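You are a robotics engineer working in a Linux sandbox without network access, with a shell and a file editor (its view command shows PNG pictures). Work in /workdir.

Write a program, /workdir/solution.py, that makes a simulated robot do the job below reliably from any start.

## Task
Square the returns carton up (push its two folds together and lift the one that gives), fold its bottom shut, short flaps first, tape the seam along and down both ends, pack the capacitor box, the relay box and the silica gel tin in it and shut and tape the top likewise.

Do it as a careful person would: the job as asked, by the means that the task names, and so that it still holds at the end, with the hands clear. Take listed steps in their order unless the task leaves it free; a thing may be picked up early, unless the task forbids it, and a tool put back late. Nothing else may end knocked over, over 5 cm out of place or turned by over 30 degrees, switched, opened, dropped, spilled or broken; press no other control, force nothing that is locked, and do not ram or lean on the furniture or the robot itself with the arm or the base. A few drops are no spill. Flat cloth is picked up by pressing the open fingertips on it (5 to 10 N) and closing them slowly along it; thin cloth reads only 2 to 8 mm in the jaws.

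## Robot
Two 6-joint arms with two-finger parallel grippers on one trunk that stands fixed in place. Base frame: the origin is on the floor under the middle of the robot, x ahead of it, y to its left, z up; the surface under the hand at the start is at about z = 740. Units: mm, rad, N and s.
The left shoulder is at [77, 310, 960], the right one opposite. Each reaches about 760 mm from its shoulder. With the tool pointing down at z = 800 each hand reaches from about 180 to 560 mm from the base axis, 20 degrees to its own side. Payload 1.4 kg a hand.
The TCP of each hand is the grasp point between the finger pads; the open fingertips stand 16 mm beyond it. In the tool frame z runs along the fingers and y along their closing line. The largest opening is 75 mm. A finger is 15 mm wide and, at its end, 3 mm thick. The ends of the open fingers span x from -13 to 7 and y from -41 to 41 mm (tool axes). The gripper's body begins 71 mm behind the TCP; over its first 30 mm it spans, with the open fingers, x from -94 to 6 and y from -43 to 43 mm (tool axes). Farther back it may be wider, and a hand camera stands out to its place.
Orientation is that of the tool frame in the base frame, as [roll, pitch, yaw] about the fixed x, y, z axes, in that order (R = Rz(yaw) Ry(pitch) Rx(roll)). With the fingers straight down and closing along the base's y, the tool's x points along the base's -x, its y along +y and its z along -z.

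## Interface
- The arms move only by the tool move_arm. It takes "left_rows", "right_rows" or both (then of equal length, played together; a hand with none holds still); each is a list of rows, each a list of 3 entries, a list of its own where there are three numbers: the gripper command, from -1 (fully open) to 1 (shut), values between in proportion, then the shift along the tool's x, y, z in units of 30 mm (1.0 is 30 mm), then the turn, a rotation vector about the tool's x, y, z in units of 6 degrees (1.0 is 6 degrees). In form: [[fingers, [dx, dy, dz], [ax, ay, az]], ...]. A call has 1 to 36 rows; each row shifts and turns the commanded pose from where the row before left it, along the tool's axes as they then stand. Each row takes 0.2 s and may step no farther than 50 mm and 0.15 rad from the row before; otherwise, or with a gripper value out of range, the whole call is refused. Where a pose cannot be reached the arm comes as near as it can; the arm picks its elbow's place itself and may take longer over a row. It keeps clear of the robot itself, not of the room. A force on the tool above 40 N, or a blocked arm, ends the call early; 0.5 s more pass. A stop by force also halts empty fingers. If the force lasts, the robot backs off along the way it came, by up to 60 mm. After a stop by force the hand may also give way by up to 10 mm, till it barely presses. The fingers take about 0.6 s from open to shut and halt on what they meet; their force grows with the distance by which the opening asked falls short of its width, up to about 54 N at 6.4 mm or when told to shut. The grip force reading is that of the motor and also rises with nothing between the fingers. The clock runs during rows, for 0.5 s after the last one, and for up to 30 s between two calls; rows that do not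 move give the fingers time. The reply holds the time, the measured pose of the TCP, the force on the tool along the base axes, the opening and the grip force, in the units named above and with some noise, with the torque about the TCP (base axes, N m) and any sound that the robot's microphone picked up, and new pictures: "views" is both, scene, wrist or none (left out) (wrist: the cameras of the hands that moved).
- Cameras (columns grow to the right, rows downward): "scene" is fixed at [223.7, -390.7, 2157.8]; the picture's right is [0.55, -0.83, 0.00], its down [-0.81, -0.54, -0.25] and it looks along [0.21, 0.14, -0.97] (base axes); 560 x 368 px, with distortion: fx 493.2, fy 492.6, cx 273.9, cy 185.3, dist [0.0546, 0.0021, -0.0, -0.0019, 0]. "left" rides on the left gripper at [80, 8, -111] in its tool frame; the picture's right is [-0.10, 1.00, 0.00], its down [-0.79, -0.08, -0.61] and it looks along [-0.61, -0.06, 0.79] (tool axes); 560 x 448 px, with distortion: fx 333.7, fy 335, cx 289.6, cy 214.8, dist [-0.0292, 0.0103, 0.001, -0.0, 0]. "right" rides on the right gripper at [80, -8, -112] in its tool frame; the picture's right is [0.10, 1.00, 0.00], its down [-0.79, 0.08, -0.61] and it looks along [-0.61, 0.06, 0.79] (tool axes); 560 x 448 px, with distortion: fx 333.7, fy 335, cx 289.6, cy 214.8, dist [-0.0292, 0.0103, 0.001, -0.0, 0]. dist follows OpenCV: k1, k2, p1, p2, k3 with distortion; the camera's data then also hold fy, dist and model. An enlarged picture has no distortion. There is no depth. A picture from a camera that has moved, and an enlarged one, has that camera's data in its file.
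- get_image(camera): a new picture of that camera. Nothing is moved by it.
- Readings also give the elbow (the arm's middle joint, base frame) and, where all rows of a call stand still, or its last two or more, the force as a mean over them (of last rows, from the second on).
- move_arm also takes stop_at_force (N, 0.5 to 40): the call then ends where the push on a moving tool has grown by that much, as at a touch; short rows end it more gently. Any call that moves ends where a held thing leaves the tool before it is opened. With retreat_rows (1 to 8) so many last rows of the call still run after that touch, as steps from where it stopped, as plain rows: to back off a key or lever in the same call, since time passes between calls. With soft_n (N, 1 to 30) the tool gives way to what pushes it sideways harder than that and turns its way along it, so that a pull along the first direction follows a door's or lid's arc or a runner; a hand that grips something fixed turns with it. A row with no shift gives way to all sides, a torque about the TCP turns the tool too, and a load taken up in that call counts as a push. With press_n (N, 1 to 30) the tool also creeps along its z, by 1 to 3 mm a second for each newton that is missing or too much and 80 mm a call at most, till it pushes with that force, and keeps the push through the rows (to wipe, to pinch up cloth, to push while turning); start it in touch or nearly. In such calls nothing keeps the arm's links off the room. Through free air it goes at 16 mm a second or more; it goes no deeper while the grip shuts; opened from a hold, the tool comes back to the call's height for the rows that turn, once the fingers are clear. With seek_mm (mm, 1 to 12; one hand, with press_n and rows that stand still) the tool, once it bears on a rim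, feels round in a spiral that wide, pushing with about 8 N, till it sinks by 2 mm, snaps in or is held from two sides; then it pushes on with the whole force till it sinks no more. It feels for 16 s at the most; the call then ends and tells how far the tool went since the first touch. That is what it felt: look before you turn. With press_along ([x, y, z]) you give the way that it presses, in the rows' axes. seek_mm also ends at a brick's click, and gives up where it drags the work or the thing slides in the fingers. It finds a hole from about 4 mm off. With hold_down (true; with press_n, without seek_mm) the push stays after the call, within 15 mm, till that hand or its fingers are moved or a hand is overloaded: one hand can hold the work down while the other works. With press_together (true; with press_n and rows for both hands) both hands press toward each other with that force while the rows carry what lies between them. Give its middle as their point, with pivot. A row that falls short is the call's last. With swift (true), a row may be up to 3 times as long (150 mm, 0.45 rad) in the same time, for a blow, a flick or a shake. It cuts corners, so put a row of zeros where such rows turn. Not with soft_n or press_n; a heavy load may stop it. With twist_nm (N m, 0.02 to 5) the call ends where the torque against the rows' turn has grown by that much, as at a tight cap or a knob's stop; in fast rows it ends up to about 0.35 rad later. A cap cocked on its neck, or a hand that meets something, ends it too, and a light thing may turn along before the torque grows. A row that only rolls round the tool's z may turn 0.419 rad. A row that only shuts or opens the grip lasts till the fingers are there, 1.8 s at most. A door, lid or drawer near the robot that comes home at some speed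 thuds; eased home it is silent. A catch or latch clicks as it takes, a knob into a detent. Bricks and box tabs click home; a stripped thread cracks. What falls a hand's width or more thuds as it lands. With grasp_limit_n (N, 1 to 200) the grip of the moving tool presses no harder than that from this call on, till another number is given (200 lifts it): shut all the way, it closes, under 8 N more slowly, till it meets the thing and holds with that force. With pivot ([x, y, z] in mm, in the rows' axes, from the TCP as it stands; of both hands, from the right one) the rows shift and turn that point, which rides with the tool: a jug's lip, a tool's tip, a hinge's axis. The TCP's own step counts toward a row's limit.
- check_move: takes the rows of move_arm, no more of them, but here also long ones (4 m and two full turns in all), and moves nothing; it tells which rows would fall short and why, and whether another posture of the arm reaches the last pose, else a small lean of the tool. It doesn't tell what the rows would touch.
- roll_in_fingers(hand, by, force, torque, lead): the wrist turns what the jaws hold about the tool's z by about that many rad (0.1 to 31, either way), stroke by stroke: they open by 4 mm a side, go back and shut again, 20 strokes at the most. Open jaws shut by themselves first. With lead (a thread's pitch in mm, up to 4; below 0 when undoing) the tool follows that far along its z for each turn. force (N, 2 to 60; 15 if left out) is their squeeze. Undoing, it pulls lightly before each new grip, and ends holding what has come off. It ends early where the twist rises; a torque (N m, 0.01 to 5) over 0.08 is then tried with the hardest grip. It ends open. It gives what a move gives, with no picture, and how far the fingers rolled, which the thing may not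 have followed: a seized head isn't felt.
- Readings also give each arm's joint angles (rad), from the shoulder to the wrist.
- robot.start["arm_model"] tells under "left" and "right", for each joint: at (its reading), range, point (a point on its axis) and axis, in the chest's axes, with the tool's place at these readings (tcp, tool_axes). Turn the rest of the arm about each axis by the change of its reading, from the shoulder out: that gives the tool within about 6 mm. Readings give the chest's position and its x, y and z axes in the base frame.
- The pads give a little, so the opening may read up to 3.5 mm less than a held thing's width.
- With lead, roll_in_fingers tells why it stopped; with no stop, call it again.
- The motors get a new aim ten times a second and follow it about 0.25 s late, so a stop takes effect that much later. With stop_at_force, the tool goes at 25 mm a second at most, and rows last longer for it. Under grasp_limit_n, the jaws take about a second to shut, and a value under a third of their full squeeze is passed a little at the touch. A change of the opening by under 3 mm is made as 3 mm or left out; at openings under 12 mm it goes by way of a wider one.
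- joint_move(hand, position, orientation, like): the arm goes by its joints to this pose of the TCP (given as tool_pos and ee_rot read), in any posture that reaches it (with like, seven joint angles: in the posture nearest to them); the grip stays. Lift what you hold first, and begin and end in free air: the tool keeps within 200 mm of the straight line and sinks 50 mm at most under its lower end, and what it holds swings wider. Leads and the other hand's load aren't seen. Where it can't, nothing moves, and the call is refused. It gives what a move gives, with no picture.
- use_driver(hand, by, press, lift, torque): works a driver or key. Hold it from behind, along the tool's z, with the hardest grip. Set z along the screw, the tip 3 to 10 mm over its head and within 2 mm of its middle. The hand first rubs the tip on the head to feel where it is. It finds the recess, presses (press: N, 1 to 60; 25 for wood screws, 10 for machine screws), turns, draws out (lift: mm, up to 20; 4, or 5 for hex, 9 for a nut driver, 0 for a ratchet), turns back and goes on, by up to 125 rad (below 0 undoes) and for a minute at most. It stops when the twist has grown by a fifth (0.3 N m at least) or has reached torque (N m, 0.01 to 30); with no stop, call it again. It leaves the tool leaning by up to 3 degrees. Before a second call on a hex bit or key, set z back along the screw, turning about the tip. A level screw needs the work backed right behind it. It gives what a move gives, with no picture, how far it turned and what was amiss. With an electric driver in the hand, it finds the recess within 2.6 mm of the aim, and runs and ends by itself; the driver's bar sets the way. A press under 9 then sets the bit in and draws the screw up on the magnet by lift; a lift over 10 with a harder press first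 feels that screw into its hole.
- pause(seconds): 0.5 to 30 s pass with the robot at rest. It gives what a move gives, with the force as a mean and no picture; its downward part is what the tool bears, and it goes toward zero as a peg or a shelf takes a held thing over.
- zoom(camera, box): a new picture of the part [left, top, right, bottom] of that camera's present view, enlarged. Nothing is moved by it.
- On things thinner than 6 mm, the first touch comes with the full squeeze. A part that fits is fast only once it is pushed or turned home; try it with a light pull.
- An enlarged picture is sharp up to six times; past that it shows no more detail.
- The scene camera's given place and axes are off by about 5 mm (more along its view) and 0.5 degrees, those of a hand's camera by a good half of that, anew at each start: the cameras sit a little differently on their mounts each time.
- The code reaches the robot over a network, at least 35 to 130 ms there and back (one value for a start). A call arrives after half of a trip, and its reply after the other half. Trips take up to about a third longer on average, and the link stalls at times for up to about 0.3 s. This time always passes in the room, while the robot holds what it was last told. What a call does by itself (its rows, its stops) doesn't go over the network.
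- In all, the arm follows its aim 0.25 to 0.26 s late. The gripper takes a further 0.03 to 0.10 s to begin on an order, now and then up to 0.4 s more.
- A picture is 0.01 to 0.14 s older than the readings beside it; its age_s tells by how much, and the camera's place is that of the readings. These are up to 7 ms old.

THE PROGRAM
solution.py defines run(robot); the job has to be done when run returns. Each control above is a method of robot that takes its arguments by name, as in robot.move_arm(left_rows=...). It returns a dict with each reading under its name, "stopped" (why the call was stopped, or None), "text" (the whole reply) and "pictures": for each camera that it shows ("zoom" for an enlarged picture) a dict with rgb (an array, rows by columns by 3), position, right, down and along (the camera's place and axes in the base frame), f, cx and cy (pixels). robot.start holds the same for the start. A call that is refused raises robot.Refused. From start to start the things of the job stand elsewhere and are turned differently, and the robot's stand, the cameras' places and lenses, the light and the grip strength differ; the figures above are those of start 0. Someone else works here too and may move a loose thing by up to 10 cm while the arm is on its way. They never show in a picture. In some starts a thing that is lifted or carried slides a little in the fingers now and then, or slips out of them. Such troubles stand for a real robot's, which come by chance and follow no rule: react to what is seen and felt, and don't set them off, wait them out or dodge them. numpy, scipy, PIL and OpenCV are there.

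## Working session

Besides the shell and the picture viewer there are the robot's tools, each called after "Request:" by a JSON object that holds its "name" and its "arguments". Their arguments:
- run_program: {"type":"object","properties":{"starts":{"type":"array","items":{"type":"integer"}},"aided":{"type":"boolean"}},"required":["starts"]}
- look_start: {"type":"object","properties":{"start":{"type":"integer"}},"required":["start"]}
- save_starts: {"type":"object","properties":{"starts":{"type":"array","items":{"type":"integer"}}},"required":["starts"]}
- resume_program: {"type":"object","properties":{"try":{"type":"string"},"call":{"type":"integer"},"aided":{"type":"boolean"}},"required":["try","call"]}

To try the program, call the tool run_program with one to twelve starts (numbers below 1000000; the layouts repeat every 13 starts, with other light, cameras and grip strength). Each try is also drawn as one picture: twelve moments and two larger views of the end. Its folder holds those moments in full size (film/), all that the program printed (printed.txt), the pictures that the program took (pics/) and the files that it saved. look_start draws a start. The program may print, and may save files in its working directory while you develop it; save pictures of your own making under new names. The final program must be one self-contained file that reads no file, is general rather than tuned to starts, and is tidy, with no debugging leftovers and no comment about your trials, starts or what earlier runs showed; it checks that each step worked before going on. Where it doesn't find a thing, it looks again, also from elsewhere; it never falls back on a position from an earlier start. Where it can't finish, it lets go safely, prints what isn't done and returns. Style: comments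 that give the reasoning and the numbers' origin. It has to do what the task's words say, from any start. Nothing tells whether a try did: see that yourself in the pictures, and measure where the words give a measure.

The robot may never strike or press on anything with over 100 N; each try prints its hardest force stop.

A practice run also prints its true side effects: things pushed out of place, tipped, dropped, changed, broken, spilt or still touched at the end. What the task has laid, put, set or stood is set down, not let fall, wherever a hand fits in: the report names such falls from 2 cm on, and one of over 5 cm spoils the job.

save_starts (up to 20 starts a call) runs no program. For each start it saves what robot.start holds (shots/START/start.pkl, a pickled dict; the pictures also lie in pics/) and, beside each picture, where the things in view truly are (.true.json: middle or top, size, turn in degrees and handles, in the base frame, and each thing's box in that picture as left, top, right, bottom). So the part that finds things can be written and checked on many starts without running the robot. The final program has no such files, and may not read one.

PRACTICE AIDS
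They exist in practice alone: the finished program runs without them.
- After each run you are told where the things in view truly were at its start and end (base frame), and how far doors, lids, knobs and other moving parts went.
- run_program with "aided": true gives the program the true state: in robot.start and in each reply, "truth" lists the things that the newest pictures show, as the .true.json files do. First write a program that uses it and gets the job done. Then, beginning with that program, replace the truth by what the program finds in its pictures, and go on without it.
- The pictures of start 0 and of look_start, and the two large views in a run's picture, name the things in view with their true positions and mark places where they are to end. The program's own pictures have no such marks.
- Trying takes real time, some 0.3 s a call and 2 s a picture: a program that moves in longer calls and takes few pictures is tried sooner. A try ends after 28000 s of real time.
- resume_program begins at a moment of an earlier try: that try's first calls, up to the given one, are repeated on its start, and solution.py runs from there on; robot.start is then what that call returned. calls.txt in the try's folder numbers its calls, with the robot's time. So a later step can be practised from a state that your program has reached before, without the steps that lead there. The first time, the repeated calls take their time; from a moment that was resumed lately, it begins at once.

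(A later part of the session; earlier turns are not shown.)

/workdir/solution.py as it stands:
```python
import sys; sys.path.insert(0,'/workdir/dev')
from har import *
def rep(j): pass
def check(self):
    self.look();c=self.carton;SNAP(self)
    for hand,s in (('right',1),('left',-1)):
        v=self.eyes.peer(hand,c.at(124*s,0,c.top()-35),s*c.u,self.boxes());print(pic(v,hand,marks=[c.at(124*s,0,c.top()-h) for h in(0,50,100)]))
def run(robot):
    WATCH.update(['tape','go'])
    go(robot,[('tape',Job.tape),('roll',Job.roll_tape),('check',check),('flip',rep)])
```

```bash
cd /workdir; cat src/e_eyes.py dev/har.py dev/mock.py dev/ck.py dev/show.sh dev/mont.py dev/lay.py; python3 dev/lay.py; nproc; free -g
```

```text
class Eyes:
    """Takes pictures and finds the things in them."""

    def __init__(self, arms):
        self.arms = arms
        self.scene = View(arms.robot.start["pictures"]["scene"])
        self.cast = vec(0, 0, 0)
        self.shift = vec(0, 0, 0)  # from where the scene camera sees things to where the hands find them

    def view(self, points=None):
        """The scene camera's picture: all of it, or enlarged round some points."""
        robot = self.arms.robot
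        if points is None:
            picture = robot.get_image(camera="scene")["pictures"]["scene"]
        else:
            p = self.scene.pixels(points.reshape(-1, 3) - self.shift)
            low = np.clip(p.min(0), 0, self.scene.size - 50)
            high = np.clip(p.max(0), low + 50, self.scene.size)
            picture = robot.zoom(camera="scene", box=[int(n) for n in (*low, *high)])["pictures"]["zoom"]
        view = View(picture, self.cast)
        view.position += self.shift
        return self.without_arms(view, 8)

    def without_arms(self, view, margin):
        for hand in HANDS:
            centres, radii = self.arms.balls(hand, inverse(hand, *self.arms.pose(hand))[0])
            view.hidden |= view.drawn([], (centres, radii + margin)) > 0
        return view

    def around(self, centre, radius):
        return self.view(corners(centre, vec(radius, radius, 10), np.eye(3)))

    def about(self, carton, margin):
        return self.view(carton.outline() + corners(0, vec(margin, margin, 0), np.eye(3))[:, None, None])

    def from_hand(self, hand):
        view = View(self.arms.robot.get_image(camera=hand)["pictures"][hand])
        view.hidden[320:] = True  # the gripper's rail
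        return self.without_arms(view, 3)

    def peer(self, hand, target, normal, boxes, distance=150):
        """A hand's picture of a place on a surface, taken as squarely as the arm allows.
        The place comes to lie in the clear part of the picture, just beyond the fingertips."""
        arms, aim = self.arms, vec(-0.3 * distance, 0, distance)
        R = np.array([down(heading, lean, side) for heading in range(-120, 121, 15)
                      for lean in (-15, 0, 15, 30, 45) for side in (0, -20, 20)])
        p = target - R @ aim
        facing = -(R @ unit(aim - vec(80, 0, -111))) @ normal
        room = arms.room(hand, p, R, boxes, -1, arms.balls(OTHER[hand]))
        effort = np.abs(inverse(hand, p, R)[0] - arms.joints(hand)).max(-1)
        best = np.argmax(np.minimum(3 * room, 60) + 40 * facing - 3 * effort)
        arms.travel({hand: (p[best], R[best])}, boxes, {hand: -1})
        return self.from_hand(hand)

    def sight(self, balls, points):
        """For each point, by how much the scene camera's line of sight to it clears the balls."""
        rays = points - self.scene.position
        rays /= np.linalg.norm(rays, axis=-1, keepdims=True)
        centres = balls[0] - self.scene.position
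        aside = np.sqrt(np.maximum((centres ** 2).sum(-1)[..., None] - (centres @ rays.T) ** 2, 0))
        return (aside - balls[1][:, None]).min(-2)

    def make_way(self, points, boxes, hands=HANDS):
        """Parks those hands that hide any of the points, as near by as will do."""
        arms, goals, points = self.arms, {}, points.reshape(-1, 3)
        for hand in hands:
            if (self.sight(arms.balls(hand), points) < 25).any():
                parks = [(shoulder(hand) + turn(Z, bearing * DEG) @ vec(out, 0, up), down(bearing, lean))
                         for bearing in SIDE[hand] * vec(-15, 0, 20, 40, 60, 75)
                         for out, up, lean in ((260, 40, 0), (330, 90, 25))]
                p, R = stack(parks)
                q = inverse(hand, p, R)[0]
                hides = (self.sight(arms.balls(hand, q), points) < 25).mean(-1)
                cramped = arms.room(hand, p, R, boxes) < 10
                goal = parks[np.argmin(1000 * cramped + 30 * hides + np.abs(q - arms.joints(hand)).max(-1))]
                if np.linalg.norm(goal[0] - arms.command[hand][0]) > 1:
                    goals[hand] = goal
        if goals:
            arms.travel(goals, boxes)

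    def line_up(self, place, boxes):
        """The scene camera's given place is off, which shifts things on the table by up to 2 cm.
        Each hand shows it the fingertips over a clear place, and the difference is kept."""
        arms, errors = self.arms, []
        for hand in HANDS:
            ray = place + 60 * SIDE[hand] * Y - self.scene.position
            spot = self.scene.position + ray * (1 + 45 / ray[2])
            R = np.array([down(heading, lean, side) for heading in range(-90, 91, 30)
                          for lean in (0, 25) for side in (-40, 40)])
            p = spot - R @ FINGERTIP
            centres, radii = arms.balls(hand, inverse(hand, p, R)[0], 1)
            body = slice(2 * len(FINGER_BALLS), None)
            seen = self.sight((centres[:, body], radii[body]), spot[None])[:, 0]
            best = np.argmax(np.minimum(3 * arms.room(hand, p, R, boxes, 1), seen))
            self.make_way(place + grid(np.arange(-120, 121, 40), np.arange(-160, 161, 40), 0), boxes, [OTHER[hand]])
            arms.travel({hand: (p[best], R[best])}, boxes, {hand: 1})
            view = self.around(spot, 100)
            places = arms.point(hand) + grid(np.arange(-40.0, 40), np.arange(-40.0, 40), 0)
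            red, blue, light = np.moveaxis(view.sample(view.tones(2), places), -1, 0)
            # The fingers are a dark grey. An opening of 7 mm drops the carton's slots.
            dark = blobs(opened((np.hypot(red, blue) < 0.17) & (light < 4.85), 7), 100)
            if dark:
                way = unit(arms.point(hand) - view.on_level(view.pixels(arms.pose(hand)[0]), places[0, 0, 2]))
                along = places[dark[0]] @ way
                end = places[dark[0]][along > along.max() - 6].mean(0) + way
                errors.append(arms.point(hand) - end)
                DEBUG(view, end, arms.point(hand))
        errors = [error for error in errors if np.linalg.norm(error) < 33]
        if errors:
            self.shift = self.shift + np.mean(errors, 0)
        return errors

    def carton(self, guesses, **steps):
        """The carton that fits best, from guesses at its state, with its misfit and the picture.
        Where it is not near the first guess, it is looked for all over the table."""
        steps = dict(x=6, y=6, yaw=3, **steps)
        view = self.about(guesses[0], 70)
        best = *fit_outline(view, board_mask(view), guesses[0], steps), view
        if best[1] > 0.18:
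            view = self.view()
            x, y, _ = card_patch(view, guesses[0].middle[2] - TABLE_Z).mean(0)
            fits = [fit_outline(view, board_mask(view), guess.but(x=x, y=y).moved(yaw=yaw), steps)
                    for guess in guesses for yaw in (0, -40, 40)]
            guess = min(fits, key=lambda fit: fit[1])[0]
            view = self.about(guess, 50)
            best = min(best, (*fit_outline(view, board_mask(view), guess, steps), view), key=lambda fit: fit[1])
        return best

    def flat(self):
        guess = guess_flat(self.view())
        view = self.about(guess, 30)
        flat, misfit = fit_outline(view, board_mask(view), guess, dict(x=5, y=5, yaw=2))
        return slot_side(view, flat), misfit

    def off_seam(self, carton, roller):
        """How far to the side of the seam the gun's roller is, by the band of tape that runs
        round it. The carton is found in the same picture, so the camera's own error drops out."""
        view = self.view(np.vstack([*carton.outline(), corners(roller, vec(60, 60, 0), np.eye(3))]))
        carton = fit_outline(view, board_mask(view), carton, dict(x=4, y=4, yaw=2))[0]
        middle = roller - carton.v * ((roller - carton.middle) @ carton.v)
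        places = middle + grid(np.arange(-9.0, 4), np.arange(-65.0, 66), 0) @ carton.frame.T
        band = np.convolve(view.sample(colours(view)[1], places).mean(0) - 0.3, np.ones(48), "same")
        DEBUG(view, roller, middle + (band.argmax() - 65.5) * carton.v)
        return band.argmax() - 65.5 if band.max() > 15 else (roller - middle) @ carton.v

    def good(self, view, name, others):
        """A good on the table. The best match in the whole picture is checked in an enlarged one;
        if it fails there, the next best is tried. None if none holds."""
        hidden, size = view.hidden.copy(), Good.SIZES[name]
        view.hidden |= view.drawn([corners(*b) for b in others]) > 0
        guess, found = Good(name, vec(490, 70, TABLE_Z + 6 + size[2]), 0), (None, 0.45)
        for _ in range(3):
            rough = match_rim(view, guess, 330, 2.5)[0]
            found = max(found, match_rim(self.around(rough.top, 85), rough, 20, 1.0), key=lambda match: match[1])
            if found[1] > 0.6:
                break
            view.hidden |= view.drawn([corners(*rough.boxes()[0])]) > 0
        view.hidden = hidden
        return found[0]
# development harness for the real program: logging, pictures, truth comparison, checkpoints
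from dbg import *
import dbg,time,traceback
from lay import layout
class Counter:
    def __init__(s,robot,n=0):s.robot,s.n,s.start=robot,n,robot.start;s.Refused=getattr(robot,'Refused',RuntimeError)
    def __getattr__(s,k):
        f=getattr(s.robot,k)
        def g(**a):s.n+=1;return f(**a)
        return g
WATCH=set();J=[None];NP=[0];VERB=[1]
def pic(view,name,things=(),marks=()):
    im=view.rgb[:,:,::-1].copy()
    if view.hidden.any():
        m=view.hidden.astype(np.uint8);im[cv2.dilate(m,np.ones((3,3)))>m]=(255,255,0)
    for th in things:
        m=view.drawn(th.outline() if hasattr(th,'outline') else [th.top+th.rim()[0]]);im[cv2.dilate(m,np.ones((3,3)))>m]=(255,0,0)
    for p in marks:cv2.circle(im,np.int32(view.pixels(p)).tolist(),3,(0,0,255),-1)
    NP[0]+=1;f=f'v{NP[0]:03d}_{name}';cv2.imwrite(f+'.jpg',im);pickle.dump(view,open(f+'.pkl','wb'));return f
def desc(c):
    if isinstance(c,Carton):return f'C({c.x:.0f},{c.y:.0f},y{c.yaw:.0f},p{c.pitch:.0f},s{c.skew:.0f})'
    if isinstance(c,Gun):return f'G({c.x:.0f},{c.y:.0f},y{c.yaw:.0f})'
    if isinstance(c,Good):return f'{c.name[:3]}({np.round(c.top).astype(int)},y{c.yaw:.0f})'
    return str(c)
def tstate(tag=''):
    a=J[0].arms
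    if MOCK:return
    t=truth(a);o=[]
    for n,x in sorted(t.items()):
        if 'now' in x:
            if abs(x['now'])>=4 and n!='back wall' and not(n=='right wall' and 'left wall' in t):o.append(''.join(w[0] for w in n.replace('back','k').split()).upper()+f"={x['now']:.0f}")
        elif n=='carton':
            o.append(f"{np.array(x['centre']).astype(int)} y{x['yaw']+90:.0f} t{x['tilt']}")
            th=t['left wall']['now'] if 'left wall' in t else t['right wall']['now'] if 'right wall' in t else 180-t['back wall']['now'] if 'back wall' in t else 90
            u=turn(Z,x['yaw']*DEG)@X;v=np.cross(Z,u);c=vec(*x['centre'])
            if x['tilt']<20:o.append(f"mid={np.round(c+85*np.cos(th*DEG)*u)[:2]}")
            else:
                e=85*np.cos(th*DEG)*u+87*np.sin(th*DEG)*v;e2=85*np.cos(th*DEG)*u-87*np.sin(th*DEG)*v;m=J[0].carton.middle
                o.append(f"mid={np.round(min(c+e,c+e2,key=lambda p:np.linalg.norm((p-m)[:2])))[:2]}")
        elif 'tape' in n and 'gun' not in n:o.append(str(x))
        elif 'gun' in n and len(a.load['right']):o.append(f"gun{np.round((vec(*x['centre'])-J[0].carton.at(0,0,J[0].carton.top()))@J[0].carton.frame)} y{x['yaw']:.0f} t{x['tilt']}")
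    if t:print('   T',tag,*o)
    return t
_fit=fit_outline;LAST=[None]
def fit2(view,mask,guess,steps):
    r=_fit(view,mask,guess,steps)
    if LAST[0] is not view:print('   fit',pic(view,'fit',[r[0]]),desc(r[0]),f'{r[1]:.3f}')
    LAST[0]=view;return r
dbg.fit_outline=fit2
_rim=match_rim
def rim2(view,guess,reach,*a,**k):
    r=_rim(view,guess,reach,*a,**k)
    if reach<200:print('   rim',pic(view,'rim',[r[0]]),desc(r[0]),f'{r[1]:.2f}')
    return r
dbg.match_rim=rim2
def traced(cls,name,after=None):
    f=getattr(cls,name)
    def g(s,*a,**k):
        r=f(s,*a,**k)
        if after:after(s,r,a)
        return r
    setattr(cls,name,g)
if MOCK:
    Eyes.carton=lambda s,g,**k:(g[0],0.,None);traced(Bench,'survey',lambda s,r,a:setattr(Table,'update',lambda *a:None));Bench.still_there=lambda s:True;Eyes.off_seam=lambda *a:0;Job.mind_gun=lambda s:0;Bench.find_gun=lambda s:setattr(s,'gun',s.gun or Gun(496,-468,-12));_f2=fit2;dbg.fit_outline=lambda v,m,g,st:(g,0.) if isinstance(g,Gun) else _f2(v,m,g,st)
traced(Bench,'look',lambda s,r,a:(print(f'  look t={s.arms.reading["clock"]:.0f}',desc(s.carton)),tstate()))
traced(Bench,'plan_shove',lambda s,r,a:print('  shove',desc(a[0]),'->',desc(r[1][-1]),[(g[0].round(),g[2][:,2].round(1)) for g in r[0].values()]))
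traced(Eyes,'line_up',lambda s,r,a:print('  lineup',r))
dbg.DEBUG=lambda v,*m:pic(v,'tip',marks=m)
dbg.PINCH=PINCH=[30]
def SNAP(j,cam='scene',things=(),marks=(),r=260):
    if MOCK:return
    v=j.eyes.around(j.carton.at(0,0,180),r) if cam=='scene' else j.eyes.from_hand(cam)
    v.hidden[:]=False;print('   snap',pic(v,cam,things,marks));return v
dbg.SNAP=SNAP
def _mv(s,r,a):
    if sys._getframe(2).f_code.co_name=="go":return tstate() if "go" in WATCH else None
    if VERB[0]:one(s,f'  {sys._getframe(2).f_code.co_name}:{sys._getframe(2).f_lineno}'+('' if r in(True,None) else ' STOP'),list(a[0]) if isinstance(a[0],dict) else HANDS)
    if VERB[0]>1 or sys._getframe(2).f_code.co_name in WATCH:tstate()
for n in('move','fingers'):traced(Arms,n,_mv)
def go(robot,steps,verb=1,first=None):
    """steps: (name, function of the job); resumes at the checkpoint named in dev/resume.txt"""
    quiet();VERB[0]=verb;r=Counter(robot)
    if robot.start['clock']>1 or MOCK and os.environ.get('CK'):
        f=os.environ.get('CK') or open('/workdir/dev/resume.txt').read().strip()
        job,r.n,name,NP[0]=pickle.load(open(f,'rb'));job.arms.robot=r;print('resumed',f,robot.start['clock'],job.arms.reading['clock'])
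        if MOCK:robot.r=dict(job.arms.reading);Table.update=lambda *a:None
        steps=steps[[n for n,_ in steps].index(first or name):]
    else:job=Job(r)
    J[0]=job
    for i,(name,f) in enumerate(steps):
        if i:
            job.arms.robot=None;rd=job.arms.reading;job.arms.reading={k:v for k,v in rd.items() if k not in('pictures','truth')}
            pickle.dump((job,r.n,name,NP[0]),open(f'ck_{name}.pkl','wb'));job.arms.robot=r
        print(f'== {name} call={r.n} t={job.arms.reading["clock"]:.0f}')
        try:f(job)
        except Exception as e:
            print('FAILED',name,repr(e));traceback.print_exc(file=sys.stdout,limit=-3);tstate('end');return
    print('DONE t=%.0f'%job.arms.reading['clock']);tstate('end')
import sys,pickle,os,glob,importlib.util
sys.path.insert(0,'/workdir/dev')
import lib
from lib import *
class Mock:
    """kinematic stand-in: catches reach and collision warnings before a real try"""
    def __init__(s,start,run=None,clock=None):
        s.start=pickle.load(open(f'/workdir/shots/{start}/start.pkl','rb'))
        import json
        s.truth=json.load(open(f'/workdir/shots/{start}/pics/000_scene.true.json'))
        if isinstance(s.truth,dict):s.truth=s.truth['things']
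        for t in s.truth:
            if t['name'].endswith('left wall'):t['now']=10
        if run:
            f=open(glob.glob(f'/workdir/runs/{run:03d}_*')[0]+'/log.pkl','rb')
            try:
                while True:
                    r=pickle.load(f)[-1]
                    if r['clock']<=clock+.3:s.start.update(r)
            except EOFError:pass
        s.r={k:v for k,v in s.start.items() if k!='pictures'};s.r['text']='';s.r['stopped']=None
    def move_arm(s,**k):
        r=dict(s.r);r['stopped']='force' if 'stop_at_force' in k else None
        for h in H:
            p=A(*r[h+'_tool_pos']);R=Ro.from_euler('xyz',r[h+'_ee_rot']).as_matrix()
            rows=k.get(h+'_rows',[])
            if 'stop_at_force' in k:rows=rows[:len(rows)//2]
            for g,d,a in rows:
                assert np.linalg.norm(d)*30<=50 and np.linalg.norm(a)*6*D<=.15,(d,a)
                p=p+R@A(*d)*30;R=R@Ro.from_rotvec(A(*a)*6*D).as_matrix()
            if rows:r[h+'_grip_width']=max(37.5*(1-g),float(os.environ.get('W',3)))
            r[h+'_tool_pos']=p;r[h+'_ee_rot']=Ro.from_matrix(R).as_euler('xyz')
        r['clock']+=.5+.2*max(len(k.get(h+'_rows',[])) for h in H);s.r=r;return r
    def check_move(s,**k):return {'truth':s.truth,'text':''}
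    def pause(s,**k):return s.r
    def get_image(s,camera):return {'pictures':{camera:s.start['pictures'][camera]}}
    def zoom(s,camera,box):return {'pictures':{'zoom':s.start['pictures'][camera]}}
    def joint_move(s,hand,position,orientation,**k):
        s.r=dict(s.r);s.r[hand+'_tool_pos']=position;s.r[hand+'_ee_rot']=orientation;return s.r
if __name__=='__main__':
    os.makedirs('/tmp/mock',exist_ok=True);os.chdir('/tmp/mock')
    sp=importlib.util.spec_from_file_location('sol','/workdir/solution.py');m=importlib.util.module_from_spec(sp);sp.loader.exec_module(m)
    a=sys.argv[1:]
    try:m.run(Mock(int(a[0]),*([int(a[1]),float(a[2])] if len(a)>1 else [])))
    finally:
        sys.stdout=sys.__stdout__;L=open('out.txt').read().split('\n');last=''
        for l in L:
            if l.startswith(('WARN','COLL','!')):print(l.replace('np.float64','')[:120],'  after',last[:20])
            elif not l.startswith('   S'):last=l
        print('mock end',L[-3][:30] if len(L)>2 else '')
# ck.py RUN START STEP: prepares a resume and prints the call number
import sys,glob,pickle
sys.path.insert(0,'/workdir/dev')
from dbg import *
f=f'/workdir/runs/{int(sys.argv[1]):03d}_start{sys.argv[2]}/ck_{sys.argv[3]}.pkl';x=pickle.load(open(f,'rb'))
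open('/workdir/dev/resume.txt','w').write(f);print('call',x[1],'clock',x[0].arms.reading['clock'],[l for l in open(f.split('ck_')[0]+'calls.txt') if l.startswith(f'{x[1]} ')])
#!/bin/bash
# show.sh RUN 'egrep pattern' [width]
for d in /workdir/runs/$(printf %03d $1)_start*; do echo "#### $(basename $d)"; grep -aE "$2" $d/out.txt | cut -c1-${3:-170}; done
import sys,glob,cv2,numpy as np,os
# mont.py run pattern cols [scale]
run=sorted(glob.glob(f'/workdir/runs/{int(sys.argv[1]):03d}_*')) if sys.argv[1].isdigit() else [sys.argv[1]]
pats=sys.argv[2].split(',') if len(sys.argv)>2 else ['v*.png']
cols=int(sys.argv[3]) if len(sys.argv)>3 else 3
sc=float(sys.argv[4]) if len(sys.argv)>4 else 1
fs=[f for r in run for p in pats for f in sorted(glob.glob(r+'/'+p)) if f.endswith(('.png','.jpg'))]
ims=[cv2.imread(f) for f in fs]
W=int(560*sc);ims=[cv2.resize(i,(W,int(i.shape[0]*W/i.shape[1])),interpolation=cv2.INTER_AREA if sc<1 else cv2.INTER_CUBIC) for i in ims]
for i,f in zip(ims,fs):
    cv2.putText(i,os.path.basename(f)[:-4],(3,14),0,.5,(0,0,0),3);cv2.putText(i,os.path.basename(f)[:-4],(3,14),0,.5,(0,255,255),1)
rows=[]
for i in range(0,len(ims),cols):
    r=ims[i:i+cols];h=max(a.shape[0] for a in r);o=np.zeros((h,W*cols,3),np.uint8)
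    for j,a in enumerate(r):o[:a.shape[0],j*W:(j+1)*W]=a
    rows.append(o)
cv2.imwrite('/tmp/a.png',np.vstack(rows));print(len(ims),'pics')
# layouts from the saved truths (development only)
import json,glob
def layout(n):
    t={}
    for s in range(n%13,200,13):
        for f in glob.glob(f'/workdir/shots/{s}/pics/*.true.json'):
            x=json.load(open(f));t.update({i['name']:i for i in (x['things'] if isinstance(x,dict) else x)})
    return t
if __name__=='__main__':
    for n in range(13):
        t=layout(n);print(n,[(k[:9],t[k]['centre'],t[k]['yaw'],t[k]['tilt']) if k in t else None for k in('red tape gun','capacitor box','relay box','silica gel tin')])
0 [None, ('capacitor', [608.0, 157.0, 769.0], 88.0, 0), ('relay box', [476.0, 171.0, 766.0], -70.0, 0), ('silica ge', [333.0, 102.0, 767.0], -41.0, 10)]
1 [None, ('capacitor', [470.0, 149.0, 769.0], 34.0, 0), ('relay box', [350.0, 190.0, 766.0], -103.0, 0), ('silica ge', [309.0, 97.0, 768.0], 163.0, 11)]
2 [None, ('capacitor', [422.0, 82.0, 767.0], -87.0, 8), ('relay box', [549.0, 168.0, 766.0], -68.0, 0), ('silica ge', [411.0, 208.0, 770.0], -26.0, 18)]
3 [None, ('capacitor', [585.0, 170.0, 769.0], 16.0, 0), ('relay box', [505.0, 101.0, 766.0], -76.0, 0), ('silica ge', [374.0, 95.0, 771.0], 38.0, 0)]
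4 [None, ('capacitor', [499.0, -38.0, 769.0], -115.0, 0), ('relay box', [448.0, 64.0, 766.0], -110.0, 0), ('silica ge', [293.0, 137.0, 763.0], 147.0, 0)]
5 [None, ('capacitor', [630.0, 83.0, 769.0], -83.0, 0), ('relay box', [538.0, 147.0, 766.0], -92.0, 0), ('silica ge', [425.0, 216.0, 771.0], 142.0, 0)]
6 [None, ('capacitor', [599.0, 328.0, 769.0], -21.0, 0), ('relay box', [494.0, 263.0, 766.0], -79.0, 0), ('silica ge', [611.0, 190.0, 769.0], -178.0, 14)]
7 [None, ('capacitor', [507.0, 168.0, 769.0], -67.0, 0), ('relay box', [387.0, 141.0, 766.0], -81.0, 0), ('silica ge', [274.0, 119.0, 771.0], 143.0, 0)]
8 [None, ('capacitor', [573.0, 7.0, 769.0], 3.0, 0), ('relay box', [480.0, 104.0, 766.0], -108.0, 0), ('silica ge', [401.0, 76.0, 771.0], 65.0, 0)]
9 [('red tape ', [504.0, -667.0, 769.0], 16.0, 0), ('capacitor', [602.0, 11.0, 768.0], -33.0, 6), ('relay box', [466.0, 74.0, 766.0], -95.0, 0), ('silica ge', [348.0, 63.0, 771.0], 110.0, 0)]
10 [None, ('capacitor', [579.0, 131.0, 769.0], 138.0, 7), ('relay box', [448.0, 200.0, 766.0], -92.0, 0), ('silica ge', [369.0, 128.0, 771.0], -112.0, 0)]
11 [None, ('capacitor', [646.0, 77.0, 769.0], -45.0, 0), ('relay box', [532.0, 140.0, 766.0], -90.0, 0), ('silica ge', [417.0, 123.0, 771.0], 75.0, 0)]
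12 [None, ('capacitor', [714.0, 235.0, 765.0], -141.0, 4), ('relay box', [562.0, 145.0, 766.0], -66.0, 0), ('silica ge', [528.0, 26.0, 768.0], 131.0, 13)]
2
               total        used        free      shared  buff/cache   available
Mem:               3           0           3           0           0           3
Swap:              0           0           0
```

```bash
cd /workdir; cat dev/steps.py; cat dev/dbg.py | head -70; ls runs | tr '\n' ' '
```

```text
from lib import *
def frame(g,tag=''):
    t=T(state(g,tag),'returns carton');return A(*t['centre'][:2],740),t['yaw']+90
def axes(C,yaw):
    u=Rz((yaw-90)*D)@X;v=np.cross(Z,u)
    return u,v,lambda a,b,c:C+a*u+b*v+c*Z
def anchor(g,hs=H):
    for h in hs:g.cmd[h]=g.pose(h)
def drag(g,C1,yaw1,n=3,spots=((-60,-40),(230,-40))):
    C,yaw=frame(g);u,v,P=axes(C,yaw)
    R={'left':down(-30,15),'right':down(0,15)}
    g.jgo(**{h:[tip(P(*s,100),R[h],1),tip(P(*s,28),R[h],1)] for h,s in zip(H,spots)},hold=2)
    g.go(left=(None,),right=(None,),hold=6,press_n=n);one(g,'pressed');anchor(g)
    z={h:(g.pose(h)[0]+g.pose(h)[1]@TIP)[2]-740 for h in H}
    W=[axes(C+(C1-C)*t,yaw+(yaw1-yaw)*t)[2] for t in np.linspace(0,1,6)[1:]]
    g.go(**{h:[tip(w(*s,z[h]),R[h]) for w in W] for h,s in zip(H,spots)},step=12,hold=2,press_n=n);one(g,'dragged');anchor(g)
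    g.go(**{h:(g.cmd[h][0]+60*Z,) for h in H},hold=1);one(g,'up');anchor(g)
    return z
def square(g):
    C,yaw=frame(g);u,v,P=axes(C,yaw)
    RL=down(yaw,5,-33);RR=down(yaw,10,-20)
    PT=A(-3,5,6)
    g.jgo(left=tip(P(-134,0,70),RL,1),right=tip(P(305,0,70),RR,1))
    g.go(left=tip(P(-134,0,20),RL),right=tip(P(305,0,20),RR),hold=1);one(g,'pre')
    z={}
    for h in H:
        g.go(**{h:(g.cmd[h][0]-35*Z,)},step=4,stop_at_force=5);one(g,'touch',[h]);z[h]=(g.pose(h)[0]+g.pose(h)[1]@TIP)[2]-740
    L=lambda f:push('left',tip(P(-123,0,z['left']+1),RL),f*u-(4+.3*f)*Z)
    def Rr(z,f,sd=-20):
        c=A(290,z);d=unit(c-A(-120,0))
        return at('right',down(yaw,10,sd),PT,P(c[0],0,c[1]),-f*(d[0]*u+d[1]*Z))
    z0=z['right']+10
    g.go(left=L(0),right=Rr(z0,0,-12),hold=1,step=4)
    g.go(left=L(4),right=Rr(z0,7,-12),hold=1,step=4);one(g,'touch')
    sd=-12
    for f in (11,16,21,26,31):
        g.go(left=L(f*.8),right=Rr(z0+12,f,sd),step=6);state(g,'before')
        sd=4-sd
        g.go(right=Rr(z0+12,f,sd),hold=1,astep=.025);one(g,f);t=state(g)
        if T(t,'returns carton left wall')['now']>4:break
    else: raise SystemExit
    C,yaw=frame(g);u,v,P=axes(C,yaw)
    def arc(a,f,dz=0):
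        c=A(117+167*np.cos(a*D),3+167*np.sin(a*D));d=unit(c-A(-120,0));c=c+d*3
        R=down(yaw,np.interp(a,(10,90),(10,LE)),np.interp(a,(12,45),(sd,-15)))
        return at('right',R,PT,P(c[0],0,c[1]),-f*(d[0]*u+d[1]*Z)-dz*Z)
    LE=32
    S=((14,12),(20,10),(30,9),(45,7),(60,5),(75,4),(90,2),(96,1))
    paths={'left':[],'right':[]}
    for a in range(12,97,3):
        f=np.interp(a,*zip(*S));paths['left'].append(L(f*.5 if a<80 else 0)+(1,));paths['right'].append(arc(a,f)+(1,))
    g.go(left=paths['left'][0],right=paths['right'][0],step=12)
    g.play(paths);g.go(right=(None,),hold=1);one(g,'arc');state(g)
    g.go(left=[tip(P(-150,0,z['left']+4),RL)],step=12,hold=1);one(g,'back');state(g)
    g.go(left=[tip(P(-165,0,90),RL)],step=20,hold=1)
def lw(g):
    return T(g.robot.check_move(right_rows=[[g.g['right'],[0,0,0],[0,0,0]]])['truth'],'returns carton left wall')['now']
def standup(g):
    if 10!=lw(g)<60:raise SystemExit
    C,yaw=frame(g);u,v,P=axes(C,yaw)
    RP=down(yaw,45)
    g.jgo(left=[(P(-175,-100,130),RP,-.5),(P(-150,-152,110),RP,-.5),(P(-118,-155,76),RP,-.5)]);state(g,'pre')
    g.go(left=[(P(-118,-116,62),RP,-.5)],step=15,hold=1);one(g,'in');state(g)
    g.grip('left',1,grasp_limit_n=4);one(g,'pinch');state(g)
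    g.go(right=(g.cmd['right'][0]+30*Z+30*u,),step=15,hold=1);state(g,'right off')
    g.jgo(right=[(P(190,-100,160),RP,-.5),(P(160,-152,110),RP,-.5),(P(118,-155,76),RP,-.5)]);state(g,'pre')
    g.go(right=[(P(118,-116,62),RP,-.5)],step=15,hold=1);one(g,'in');state(g)
    g.grip('right',1,grasp_limit_n=4);one(g,'pinch');state(g)
    g.look(P(0,0,50),500,'s')
    r=np.hypot(252,62);a0=np.arctan2(62,252)
    for ph in (15,30,45,60,75,90):
        R=down(yaw,45-ph/4);b=-116+ph*.8;z=r*np.sin(a0+ph*D) if ph<76 else r+8
        g.go(left=(P(-118,b,z),R),right=(P(118,b,z),R),step=15,hold=1);one(g,ph);state(g)
    g.look(P(0,0,150),500,'s')
    g.go(left=(P(-118,b,250),R),right=(P(118,b,250),R),step=5,hold=1);one(g,'down');state(g)
    g.go(left=(None,None,-1),right=(None,None,-1),hold=4);state(g,'open')
    g.look(P(0,0,150),500,'s')
# development harness: loads the parts of the program and adds logging
import sys,glob,pickle,os
for _f in sorted(glob.glob('/workdir/src/*.py')):
    exec(compile(open(_f).read(),_f,'exec'),globals())
np.set_printoptions(precision=1,suppress=True,linewidth=170)
from lib import project,ray as _ray,onz
_play=Arms.play
WORLD=[]
def _logged(s,paths,settle=1,**k):
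    for h,v in paths.items():
        q,m=inverse(h,np.array([a for a,b in v]),np.array([b for a,b in v]))
        if m.min()<.02:print('WARN reach',h,round(m.min(),2),q[m.argmin()]/DEG)
        d=box_gaps(s.balls(h,q),FIXED+WORLD);d[:,[0,1,2,3,10,11,12,13]]=99
        if d.min()<0 and 'stop_at_force' not in k:print('WARN hits',h,round(d.min()),'ball',np.unravel_index(d.argmin(),d.shape)[1],'row',np.unravel_index(d.argmin(),d.shape)[0],'of',len(v))
    n=max(len(v) for v in paths.values())
    B=[s.balls(h,np.array([inverse(h,*paths[h][min(i,len(paths[h])-1)])[0] if h in paths else s.joints(h) for i in range(n)])) for h in HANDS]
    if ball_gap(*B).min()<3:print('WARN arms',round(ball_gap(*B).min()))
    ok=_play(s,paths,settle,**k)
    ex=[l for l in s.reading['text'].split('\n') if l and not l.startswith(('clock','left_','right_','chest')) and 'allow a turn' not in l and 'as was asked' not in l and not re.fullmatch(r'stops so far: \d+.{0,25}',l)]
    if ex:print('   |',*[e[:170] for e in ex])
    pickle.dump((dict(s.command),dict(s.grip),{k:v for k,v in s.reading.items() if k not in('pictures','truth')}),open('log.pkl','ab'))
    return ok
Arms.play=_logged
def quiet(): sys.stdout=open('out.txt','w',buffering=1)
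def resumed(robot,run):
    a=Arms(robot);f=open(glob.glob(f'/workdir/runs/{run:03d}_*' if isinstance(run,int) else f'/workdir/runs/{run}')[0]+'/log.pkl','rb')
    try:
        while True:
            x=pickle.load(f);c,r=x[0],x[-1];g=x[1] if len(x)==3 else {h:1 for h in HANDS}
            if r['clock']<=robot.start['clock']+.3:a.command,a.grip=c,g
    except EOFError:pass
    return a
def one(a,tag,hs=HANDS):
    o=f"{tag} t={a.reading['clock']:.0f}"
    for h in hs:
        o+=f" | {h[0]} {np.round(a.point(h)).astype(int)} e={np.round(a.pose(h)[0]-a.command[h][0]).astype(int)} F={np.round(a.force(h)).astype(int)}"
        if .5<a.width(h)<74:o+=f" w={a.width(h)}"
    print(o)
def truth(a):
    t=a.robot.check_move(right_rows=[[a.grip['right'],[0,0,0],[0,0,0]]]).get('truth') or []
    return {x['name'].replace('returns carton','').strip() or 'carton':x for x in t}
def state(a,tag='',gun=False):
    t=truth(a);o=[]
    for n,x in sorted(t.items()):
        if 'now' in x:
            if abs(x['now'])>=2 and n!='back wall' and not(n=='right wall' and 'left wall' in t):o.append(''.join(w[0] for w in n.replace('back','k').split()).upper()+f"={x['now']:.0f}")
        elif n=='carton' or gun and 'gun' in n:o.append(f"{n[-3:]}={np.array(x['centre']).astype(int)} y{x['yaw']:.0f} t{x['tilt']}")
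        elif 'tape' in n and 'gun' not in n:o.append(str(x))
    print('   S',tag,*o);return t
_n=[0]
def save(a,p,name):
    _n[0]+=1;f=f'v{_n[0]:02d}_{name}';cv2.imwrite(f+'.png',p['rgb'][:,:,::-1]);pickle.dump((p,{k:v for k,v in a.reading.items() if k!='pictures'}),open(f+'.pkl','wb'))
def look(a,pt,size=400,name='s'):
    if not hasattr(a,'sc'):a.sc=a.robot.start['pictures'].get('scene') or a.robot.get_image(camera='scene')['pictures']['scene']
    c=a.sc;u=project(c,pt);w=size*c['f']/((pt-c['position'])@c['along'])/2;hh,ww=c['rgb'].shape[:2];w2=min(w*ww/hh,ww/2);w=min(w,hh/2)
    x=np.clip(u[0],w2,ww-w2);y=np.clip(u[1],w,hh-w)
    save(a,a.robot.zoom(camera='scene',box=[int(x-w2),int(y-w),int(x+w2),int(y+w)])['pictures']['zoom'],name)
def wrist(a,h,name='w'): save(a,a.robot.get_image(camera=h)['pictures'][h],name)
def sleeve(O,M,th=90,bot=(0,0,0,0),top=(0,0,0,0)):
    import geo
    return [b[:3] for b in geo.carton(O,M,th,bot,top)]
def variant():
    # the n-th try since dev/var was emptied
    if os.getcwd()=='/tmp/mock':return int(os.environ.get('V',0))
    for k in range(99):
        try:os.mkdir(f'/workdir/dev/var/{k}');print('variant',k,os.getcwd());return k
        except FileExistsError:pass
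MOCK=os.getcwd()=='/tmp/mock'
002_start0 003_start0 004_start6 005_start6 006_start6 007_start6 008_start6 009_start6 010_start19 010_start6 011_start19 012_start6 013_start6 014_start6 015_start6 016_start6 017_start6 018_start6 019_start6 020_start6 021_start6 022_start12 023_start5 024_start5 025_start5 026_start6 027_start6 028_start6 029_start6 030_start6 031_start6 032_start6 033_start19 033_start6 034_start6 035_start6 036_start6 037_start6 038_start6 039_start6 040_start6 041_start6 042_start6 043_start6 044_start6 045_start6 046_start6 047_start6 048_start6 049_start6 051_start14 051_start15 051_start17 051_start20 051_start22 051_start23 051_start25 051_start26 051_start29 051_start6 052_start17 052_start20 052_start22 052_start6 053_start16 053_start17 053_start25 053_start6 054_start16 054_start6 055_start16 055_start25 055_start6 056_start16 056_start17 056_start25 056_start6 057_start6 058_start6 059_start16 059_start17 059_start25 059_start6 060_start6 061_start6 062_start6 063_start6 
```

```bash
cd /workdir; ls -la dev dev/*/ | head -60; grep -l "flip\|pack" -r dev runs/*/solution.py runs/*/*.py 2>/dev/null | head -30; ls runs/040_start6 | head -30
```

```text
dev:
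total 128
drwxr-xr-x 4 agent agent  4096 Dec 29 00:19 .
drwxr-xr-x 8 agent agent  4096 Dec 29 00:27 ..
drwxr-xr-x 2 agent agent  4096 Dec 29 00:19 __pycache__
-rw-r--r-- 1 agent agent   430 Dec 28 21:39 ck.py
-rw-r--r-- 1 agent agent  4159 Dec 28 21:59 dbg.py
-rw-r--r-- 1 agent agent  4396 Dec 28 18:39 geo.py
-rw-r--r-- 1 agent agent  2980 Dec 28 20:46 gn.py
-rw-r--r-- 1 agent agent  5740 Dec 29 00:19 har.py
-rw-r--r-- 1 agent agent  2393 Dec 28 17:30 kin.py
-rw-r--r-- 1 agent agent   533 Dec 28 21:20 lay.py
-rw-r--r-- 1 agent agent 11054 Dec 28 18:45 lib.py
-rw-r--r-- 1 agent agent  2750 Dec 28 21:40 mock.py
-rw-r--r-- 1 agent agent  1030 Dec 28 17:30 mont.py
-rwxr-xr-x 1 agent agent   127 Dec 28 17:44 o.sh
-rw-r--r-- 1 agent agent    36 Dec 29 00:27 resume.txt
-rwxr-xr-x 1 agent agent   181 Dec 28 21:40 show.sh
-rw-r--r-- 1 agent agent  2814 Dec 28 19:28 sq.py
-rw-r--r-- 1 agent agent  3763 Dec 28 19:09 st.py
-rw-r--r-- 1 agent agent  4141 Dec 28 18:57 steps.py
-rw-r--r-- 1 agent agent   700 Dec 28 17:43 stiff.py
-rw-r--r-- 1 agent agent   324 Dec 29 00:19 sub.py
-rw-r--r-- 1 agent agent  1428 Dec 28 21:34 tp.py
-rw-r--r-- 1 agent agent   692 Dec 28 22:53 trace.py
-rw-r--r-- 1 agent agent  4183 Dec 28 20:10 up.py
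drwxr-xr-x 6 agent agent  4096 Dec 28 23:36 var

dev/__pycache__/:
total 168
drwxr-xr-x 2 agent agent  4096 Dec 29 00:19 .
drwxr-xr-x 4 agent agent  4096 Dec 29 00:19 ..
-rw-r--r-- 1 agent agent 12897 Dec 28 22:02 dbg.cpython-313.pyc
-rw-r--r-- 1 agent agent 13744 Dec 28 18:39 geo.cpython-313.pyc
-rw-r--r-- 1 agent agent 10535 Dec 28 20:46 gn.cpython-313.pyc
-rw-r--r-- 1 agent agent 17450 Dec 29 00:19 har.cpython-313.pyc
-rw-r--r-- 1 agent agent  7829 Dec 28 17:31 kin.cpython-313.pyc
-rw-r--r-- 1 agent agent  1314 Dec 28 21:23 lay.cpython-313.pyc
-rw-r--r-- 1 agent agent 31314 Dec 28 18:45 lib.cpython-313.pyc
-rw-r--r-- 1 agent agent  8443 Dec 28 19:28 sq.cpython-313.pyc
-rw-r--r-- 1 agent agent 11717 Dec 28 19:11 st.cpython-313.pyc
-rw-r--r-- 1 agent agent 12169 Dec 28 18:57 steps.cpython-313.pyc
-rw-r--r-- 1 agent agent 14387 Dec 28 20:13 up.cpython-313.pyc

dev/var/:
total 24
drwxr-xr-x 6 agent agent 4096 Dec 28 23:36 .
drwxr-xr-x 4 agent agent 4096 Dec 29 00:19 ..
drwxr-xr-x 2 agent agent 4096 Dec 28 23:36 0
drwxr-xr-x 2 agent agent 4096 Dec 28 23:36 1
drwxr-xr-x 2 agent agent 4096 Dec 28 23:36 2
drwxr-xr-x 2 agent agent 4096 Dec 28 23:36 3
dev/gn.py
dev/lib.py
dev/__pycache__/gn.cpython-313.pyc
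dev/__pycache__/lib.cpython-313.pyc
runs/061_start6/solution.py
runs/062_start6/solution.py
runs/063_start6/solution.py
runs/061_start6/solution.py
runs/062_start6/solution.py
runs/063_start6/solution.py
calls.txt
film
film.png
log.pkl
out.txt
pics
printed.txt
solution.py
v01_s.pkl
v01_s.png
```

```bash
cd /workdir; grep -a "short\|T \|snap\|==" runs/063_start6/out.txt | cut -c1-190 | head -120
```

```text
== tape call=127 t=436
   T  KBF=47 [ 375 -229  876] y40 t90 mid=[ 443. -175.] FBF=47 LBF=88 LW=89 RBF=88
   T  KBF=90 [ 375 -229  876] y40 t90 mid=[ 443. -175.] FBF=90 LBF=90 LW=89 RBF=90
== roll call=158 t=520
   T  KBF=90 [ 375 -229  876] y40 t90 mid=[ 443. -175.] FBF=90 LBF=90 LW=89 gun[237.   4.  63.] y127 t91 RBF=90
       [172 -64  -8] short [ 4.  1. -5.] F [2. 1. 1.] trim [0. 0. 0.] err [0. 0. 0.] 0
   T  KBF=90 [ 375 -229  876] y40 t90 mid=[ 443. -175.] FBF=90 LBF=90 LW=89 gun[214. -11.  57.] y128 t91 RBF=90
       [146 -64  -8] short [1. 9. 1.] F [1. 1. 1.] trim [ 4. -6. -5.] err [ 0. -8.  0.] 0
   T  KBF=90 [ 375 -229  876] y40 t90 mid=[ 443. -175.] FBF=90 LBF=90 LW=89 gun[210.  -9.  63.] y119 t92 RBF=90
       [136 -64  -8] short [-3.  3. -4.] F [6. 0. 2.] trim [ 4. -6. -5.] err [ 0. -8.  0.] 0
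   T  KBF=90 [ 375 -229  876] y40 t90 mid=[ 443. -175.] FBF=90 LBF=90 LW=89 gun[211.  -8.  64.] y119 t92 RBF=90
       [136 -62  -8] short [-1.  2. -2.] F [ 1. -0.  0.] trim [ 4. -4. -7.] err [ 2. -8.  0.] 0
   T  KBF=90 [ 375 -229  876] y40 t90 mid=[ 443. -175.] FBF=90 LBF=90 LW=89 gun[212.  -6.  74.] y118 t92 RBF=90
       [136 -50  -8] short [-0. -1. -1.] F [ 2. -1. -0.] trim [ 4. -3. -8.] err [ 3. -8.  0.] 0
   T  KBF=90 [ 375 -229  876] y40 t90 mid=[ 443. -175.] FBF=90 LBF=90 LW=89 gun[212.  -6.  85.] y118 t92 RBF=90
       [136 -38  -8] short [-0. -1. -0.] F [ 4.  1. -1.] trim [ 4. -4. -8.] err [ 3. -8.  0.] 0
   T  KBF=90 [ 375 -229  876] y40 t90 mid=[ 443. -175.] FBF=90 LBF=90 LW=89 gun[212.  -6.  98.] y119 t92 RBF=90
       [136 -26  -8] short [ 0.  0. -2.] F [4. 2. 1.] trim [ 4. -4. -8.] err [ 3. -8.  0.] 0
   T  KBF=90 [ 375 -229  876] y40 t90 mid=[ 443. -175.] FBF=90 LBF=90 LW=89 gun[212.  -7. 109.] y119 t92 RBF=90
       [136 -14  -8] short [-0.  1.  0.] F [ 2.  0. -1.] trim [ 4. -4. -9.] err [ 3. -8.  0.] 0
   T  KBF=90 [ 375 -229  876] y40 t90 mid=[ 443. -175.] FBF=90 LBF=90 LW=89 gun[212.  -7. 122.] y118 t92 RBF=90
       [136  -3  -8] short [ 0. -0. -2.] F [ 1. -2. -1.] trim [ 4. -4. -9.] err [ 3. -8.  0.] 0
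   T  KBF=90 [ 375 -229  876] y40 t90 mid=[ 443. -175.] FBF=90 LBF=90 LW=89 gun[156. -12. 149.] y126 t90 RBF=90
       [110  22   0] short [15.  8.  0.] F [ 2. -0.  1.] trim [ 4. -4. -5.] err [ 3. -8.  0.] 1
   T  KBF=90 [ 375 -228  876] y40 t90 mid=[ 443. -174.] FBF=90 LBF=90 LW=89 gun[150.  -7. 152.] y85 t92 RBF=90
       [110  12   2] short [13. -2. -8.] F [ 1. -1.  9.] trim [ 4. -4. -5.] err [ 3. -8.  0.] 2
   T  KBF=90 [ 375 -228  876] y40 t90 mid=[ 443. -174.] FBF=90 LBF=90 LW=89 gun[154.  -8. 151.] y107 t91 RBF=90
       [110  12   2] short [ 8.  4. -2.] F [-2. -1.  6.] trim [11. -6. -5.] err [ 3. -8.  6.] 2
   T  KBF=90 [ 375 -228  876] y40 t90 mid=[ 443. -174.] FBF=90 LBF=90 LW=89 gun[132.  -7. 157.] y-35 t91 RBF=90
       [90 12  8] short [-4. -2. -3.] F [ 2. -1.  8.] trim [14. -3. -5.] err [ 3. -8.  7.] 2
   T  KBF=90 [ 375 -228  876] y40 t90 mid=[ 443. -174.] FBF=90 LBF=90 LW=89 gun[112.  -8. 158.] y-40 t91 RBF=90
       [68 12  8] short [-7. -1. -2.] F [2. 2. 7.] trim [12. -4. -5.] err [ 3. -8.  9.] 3
   T  KBF=90 [ 375 -228  876] y40 t90 mid=[ 443. -174.] FBF=90 LBF=90 LW=89 gun[ 85.  -9. 158.] y-44 t90 RBF=90
       [46 12  8] short [-3. -0. -1.] F [2. 1. 6.] trim [ 9. -5. -5.] err [ 3. -8. 11.] 4
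   T  KBF=90 [ 375 -228  876] y40 t90 mid=[ 443. -174.] FBF=90 LBF=90 LW=89 gun[ 63. -10. 157.] y-47 t90 RBF=90
       [25 12  8] short [-0.  1. -1.] F [1. 1. 6.] trim [ 7. -5. -5.] err [ 3. -8. 11.] 5
   snap v036_scene
   T  KBF=90 [ 365 -218  876] y39 t90 mid=[ 434. -165.] FBF=90 LBF=90 LW=89 gun[ 28.  -9. 160.] y-48 t90 RBF=90
       [ 0. 12. 12.] short [ 1. -1. -2.] F [2. 0. 7.] trim [ 7. -4. -5.] err [ 3. -8. 12.] 6
   T  KBF=90 [ 365 -218  876] y39 t90 mid=[ 434. -165.] FBF=90 LBF=90 LW=89 gun[-17. -10. 162.] y-49 t90 RBF=90
       [-25.  12.  21.] short [ 1. -2. -2.] F [2. 0. 6.] trim [ 8. -5. -5.] err [ 3. -8. 13.] 7
   T  KBF=90 [ 365 -218  876] y39 t90 mid=[ 434. -165.] FBF=90 LBF=90 LW=89 gun[-63. -10. 160.] y-49 t90 RBF=90
       [-50.  12.  30.] short [ 3. -2.  0.] F [ 1. -0.  4.] trim [ 8. -6. -5.] err [ 3. -8. 14.] 8
   T  KBF=90 [ 365 -218  876] y39 t90 mid=[ 434. -165.] FBF=90 LBF=90 LW=89 gun[-101.  -11.  155.] y-49 t89 RBF=90
       [-72.  12.  38.] short [2. 1. 3.] F [-0.  1.  7.] trim [10. -7. -5.] err [ 3. -8. 14.] 9
   T  KBF=90 [ 365 -218  876] y39 t90 mid=[ 434. -165.] FBF=90 LBF=90 LW=89 gun[-140.  -10.  146.] y-49 t89 RBF=90
       [-94.  12.  46.] short [0. 3. 5.] F [1. 0. 7.] trim [11. -7. -5.] err [ 3. -8. 12.] 9
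   T  KBF=90 [ 365 -218  876] y39 t90 mid=[ 434. -165.] FBF=90 LBF=90 LW=89 gun[-168.   -8.  136.] y-49 t89 RBF=90
       [-112.   12.   52.] short [-4.  3.  5.] F [ 2. -1.  6.] trim [11. -5. -5.] err [ 3. -8.  9.] 10
   snap v037_scene
   T  KBF=90 [ 365 -218  876] y39 t90 mid=[ 434. -165.] FBF=90 LBF=90 LW=89 gun[-186.   -6.  135.] y-49 t89 RBF=90
       [-128   12   52] short [-4.  1.  3.] F [1. 1. 7.] trim [ 9. -3. -5.] err [ 3. -8.  6.] 11
   T  KBF=90 [ 365 -218  876] y39 t90 mid=[ 434. -165.] FBF=90 LBF=90 LW=89 gun[-197.   -5.  135.] y-49 t89 RBF=90
       [-138   12   52] short [-4.  0.  2.] F [ 2. -1.  5.] trim [ 9. -3. -5.] err [ 3. -8.  6.] 11
   T  KBF=90 [ 365 -218  876] y39 t90 mid=[ 434. -165.] FBF=90 LBF=90 LW=89 gun[-206.   -5.  135.] y-49 t89 RBF=90
       [-148   12   52] short [-4. -0.  3.] F [2. 0. 5.] trim [ 9. -3. -5.] err [ 3. -8.  6.] 12
   T  KBF=90 [ 365 -218  876] y39 t90 mid=[ 434. -165.] FBF=90 LBF=90 LW=89 gun[-217.   -4.  134.] y-49 t89 RBF=90
       [-158   12   52] short [-2. -1.  4.] F [ 2. -2.  5.] trim [ 9. -3. -5.] err [ 3. -8.  6.] 12
   T  KBF=90 [ 365 -218  876] y39 t90 mid=[ 434. -165.] FBF=90 LBF=90 LW=89 gun[-237.   -3.  118.] y-48 t89 RBF=90
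       [-168   12   52] short [18. -2. 24.] F [ 3. -2. -1.] trim [ 9. -3. -5.] err [ 3. -8.  6.] 12
   T  KBF=90 [ 366 -219  876] y39 t90 mid=[ 435. -166.] FBF=90 LBF=90 LW=89 gun[-222.    1.  107.] y-45 t90 RBF=90
       [-140   -8   52] short [ 26. -10.  14.] F [-4.  1.  1.] trim [ 4. -3. -5.] err [ 3. -8.  6.] 13
   T  KBF=90 [ 388 -232  876] y45 t90 mid=[ 451. -172.] FBF=90 LBF=90 LW=89 gun[-209.   -2.  109.] y-47 t90 RBF=90
       [-136   -8   52] short [12. -3. 10.] F [-7.  1.  2.] trim [ 4. -3. -5.] err [ 3. -8.  6.] 14
   T  KBF=90 [ 388 -232  876] y45 t90 mid=[ 451. -172.] FBF=90 LBF=90 LW=89 gun[-211.   -6.  112.] y-49 t89 RBF=90
       [-136  -10   52] short [4. 3. 3.] F [-1. -1.  0.] trim [ 4. -5.  0.] err [-5. -8.  6.] 14
   T  KBF=90 [ 388 -232  876] y45 t90 mid=[ 451. -172.] FBF=90 LBF=90 LW=89 gun[-214.   -4.  105.] y-49 t89 RBF=90
       [-136  -22   52] short [ 1.  1. -3.] F [-3. -0.  2.] trim [ 4. -2.  2.] err [-8. -8.  6.] 14
   T  KBF=90 [ 388 -232  876] y45 t90 mid=[ 451. -172.] FBF=90 LBF=90 LW=89 gun[-214.   -2.   93.] y-49 t89 RBF=90
       [-136  -34   52] short [ 1.  0. -2.] F [-4. -0.  2.] trim [ 4. -1.  1.] err [-9. -8.  6.] 15
   T  KBF=90 [ 388 -232  876] y45 t90 mid=[ 451. -172.] FBF=90 LBF=90 LW=89 gun[-214.   -2.   80.] y-49 t89 RBF=90
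       [-136  -46   52] short [ 0. -0. -1.] F [-4. -1.  1.] trim [ 4. -1. -0.] err [-9. -8.  6.] 16
   T  KBF=90 [ 388 -232  876] y45 t90 mid=[ 451. -172.] FBF=90 LBF=90 LW=89 gun[-215.   -3.   66.] y-49 t89 RBF=90
       [-136  -58   52] short [1. 0. 0.] F [-4.  1.  1.] trim [ 4. -1. -1.] err [-10.  -8.   6.] 16
   T  KBF=90 [ 388 -232  876] y45 t90 mid=[ 451. -172.] FBF=90 LBF=90 LW=89 gun[-214.   -2.   61.] y-49 t89 RBF=90
       [-136  -64   52] short [ 0. -0. -0.] F [-4. -1.  2.] trim [ 4. -1. -1.] err [-10.  -8.   6.] 16
   snap v038_scene
   | heard: snap
   T  KBF=90 [ 388 -232  876] y45 t90 mid=[ 451. -172.] FBF=90 LBF=90 LW=89 gun[-208.  -16.  188.] y-53 t88 RBF=90
       [-205   50   22] short [-5. 11.  3.] F [ 0.  0. -1.] trim [ 4. -6. -5.] err [-10.  -8.   6.] 16
== check call=244 t=626
   T  KBF=90 [ 387 -228  876] y45 t90 mid=[ 450. -168.] FBF=90 LBF=90 LW=89 RBF=90
   snap v040_scene
== flip call=252 t=642
   T end KBF=90 [ 387 -228  876] y45 t90 mid=[ 450. -168.] FBF=90 LBF=90 LW=89 RBF=90
```

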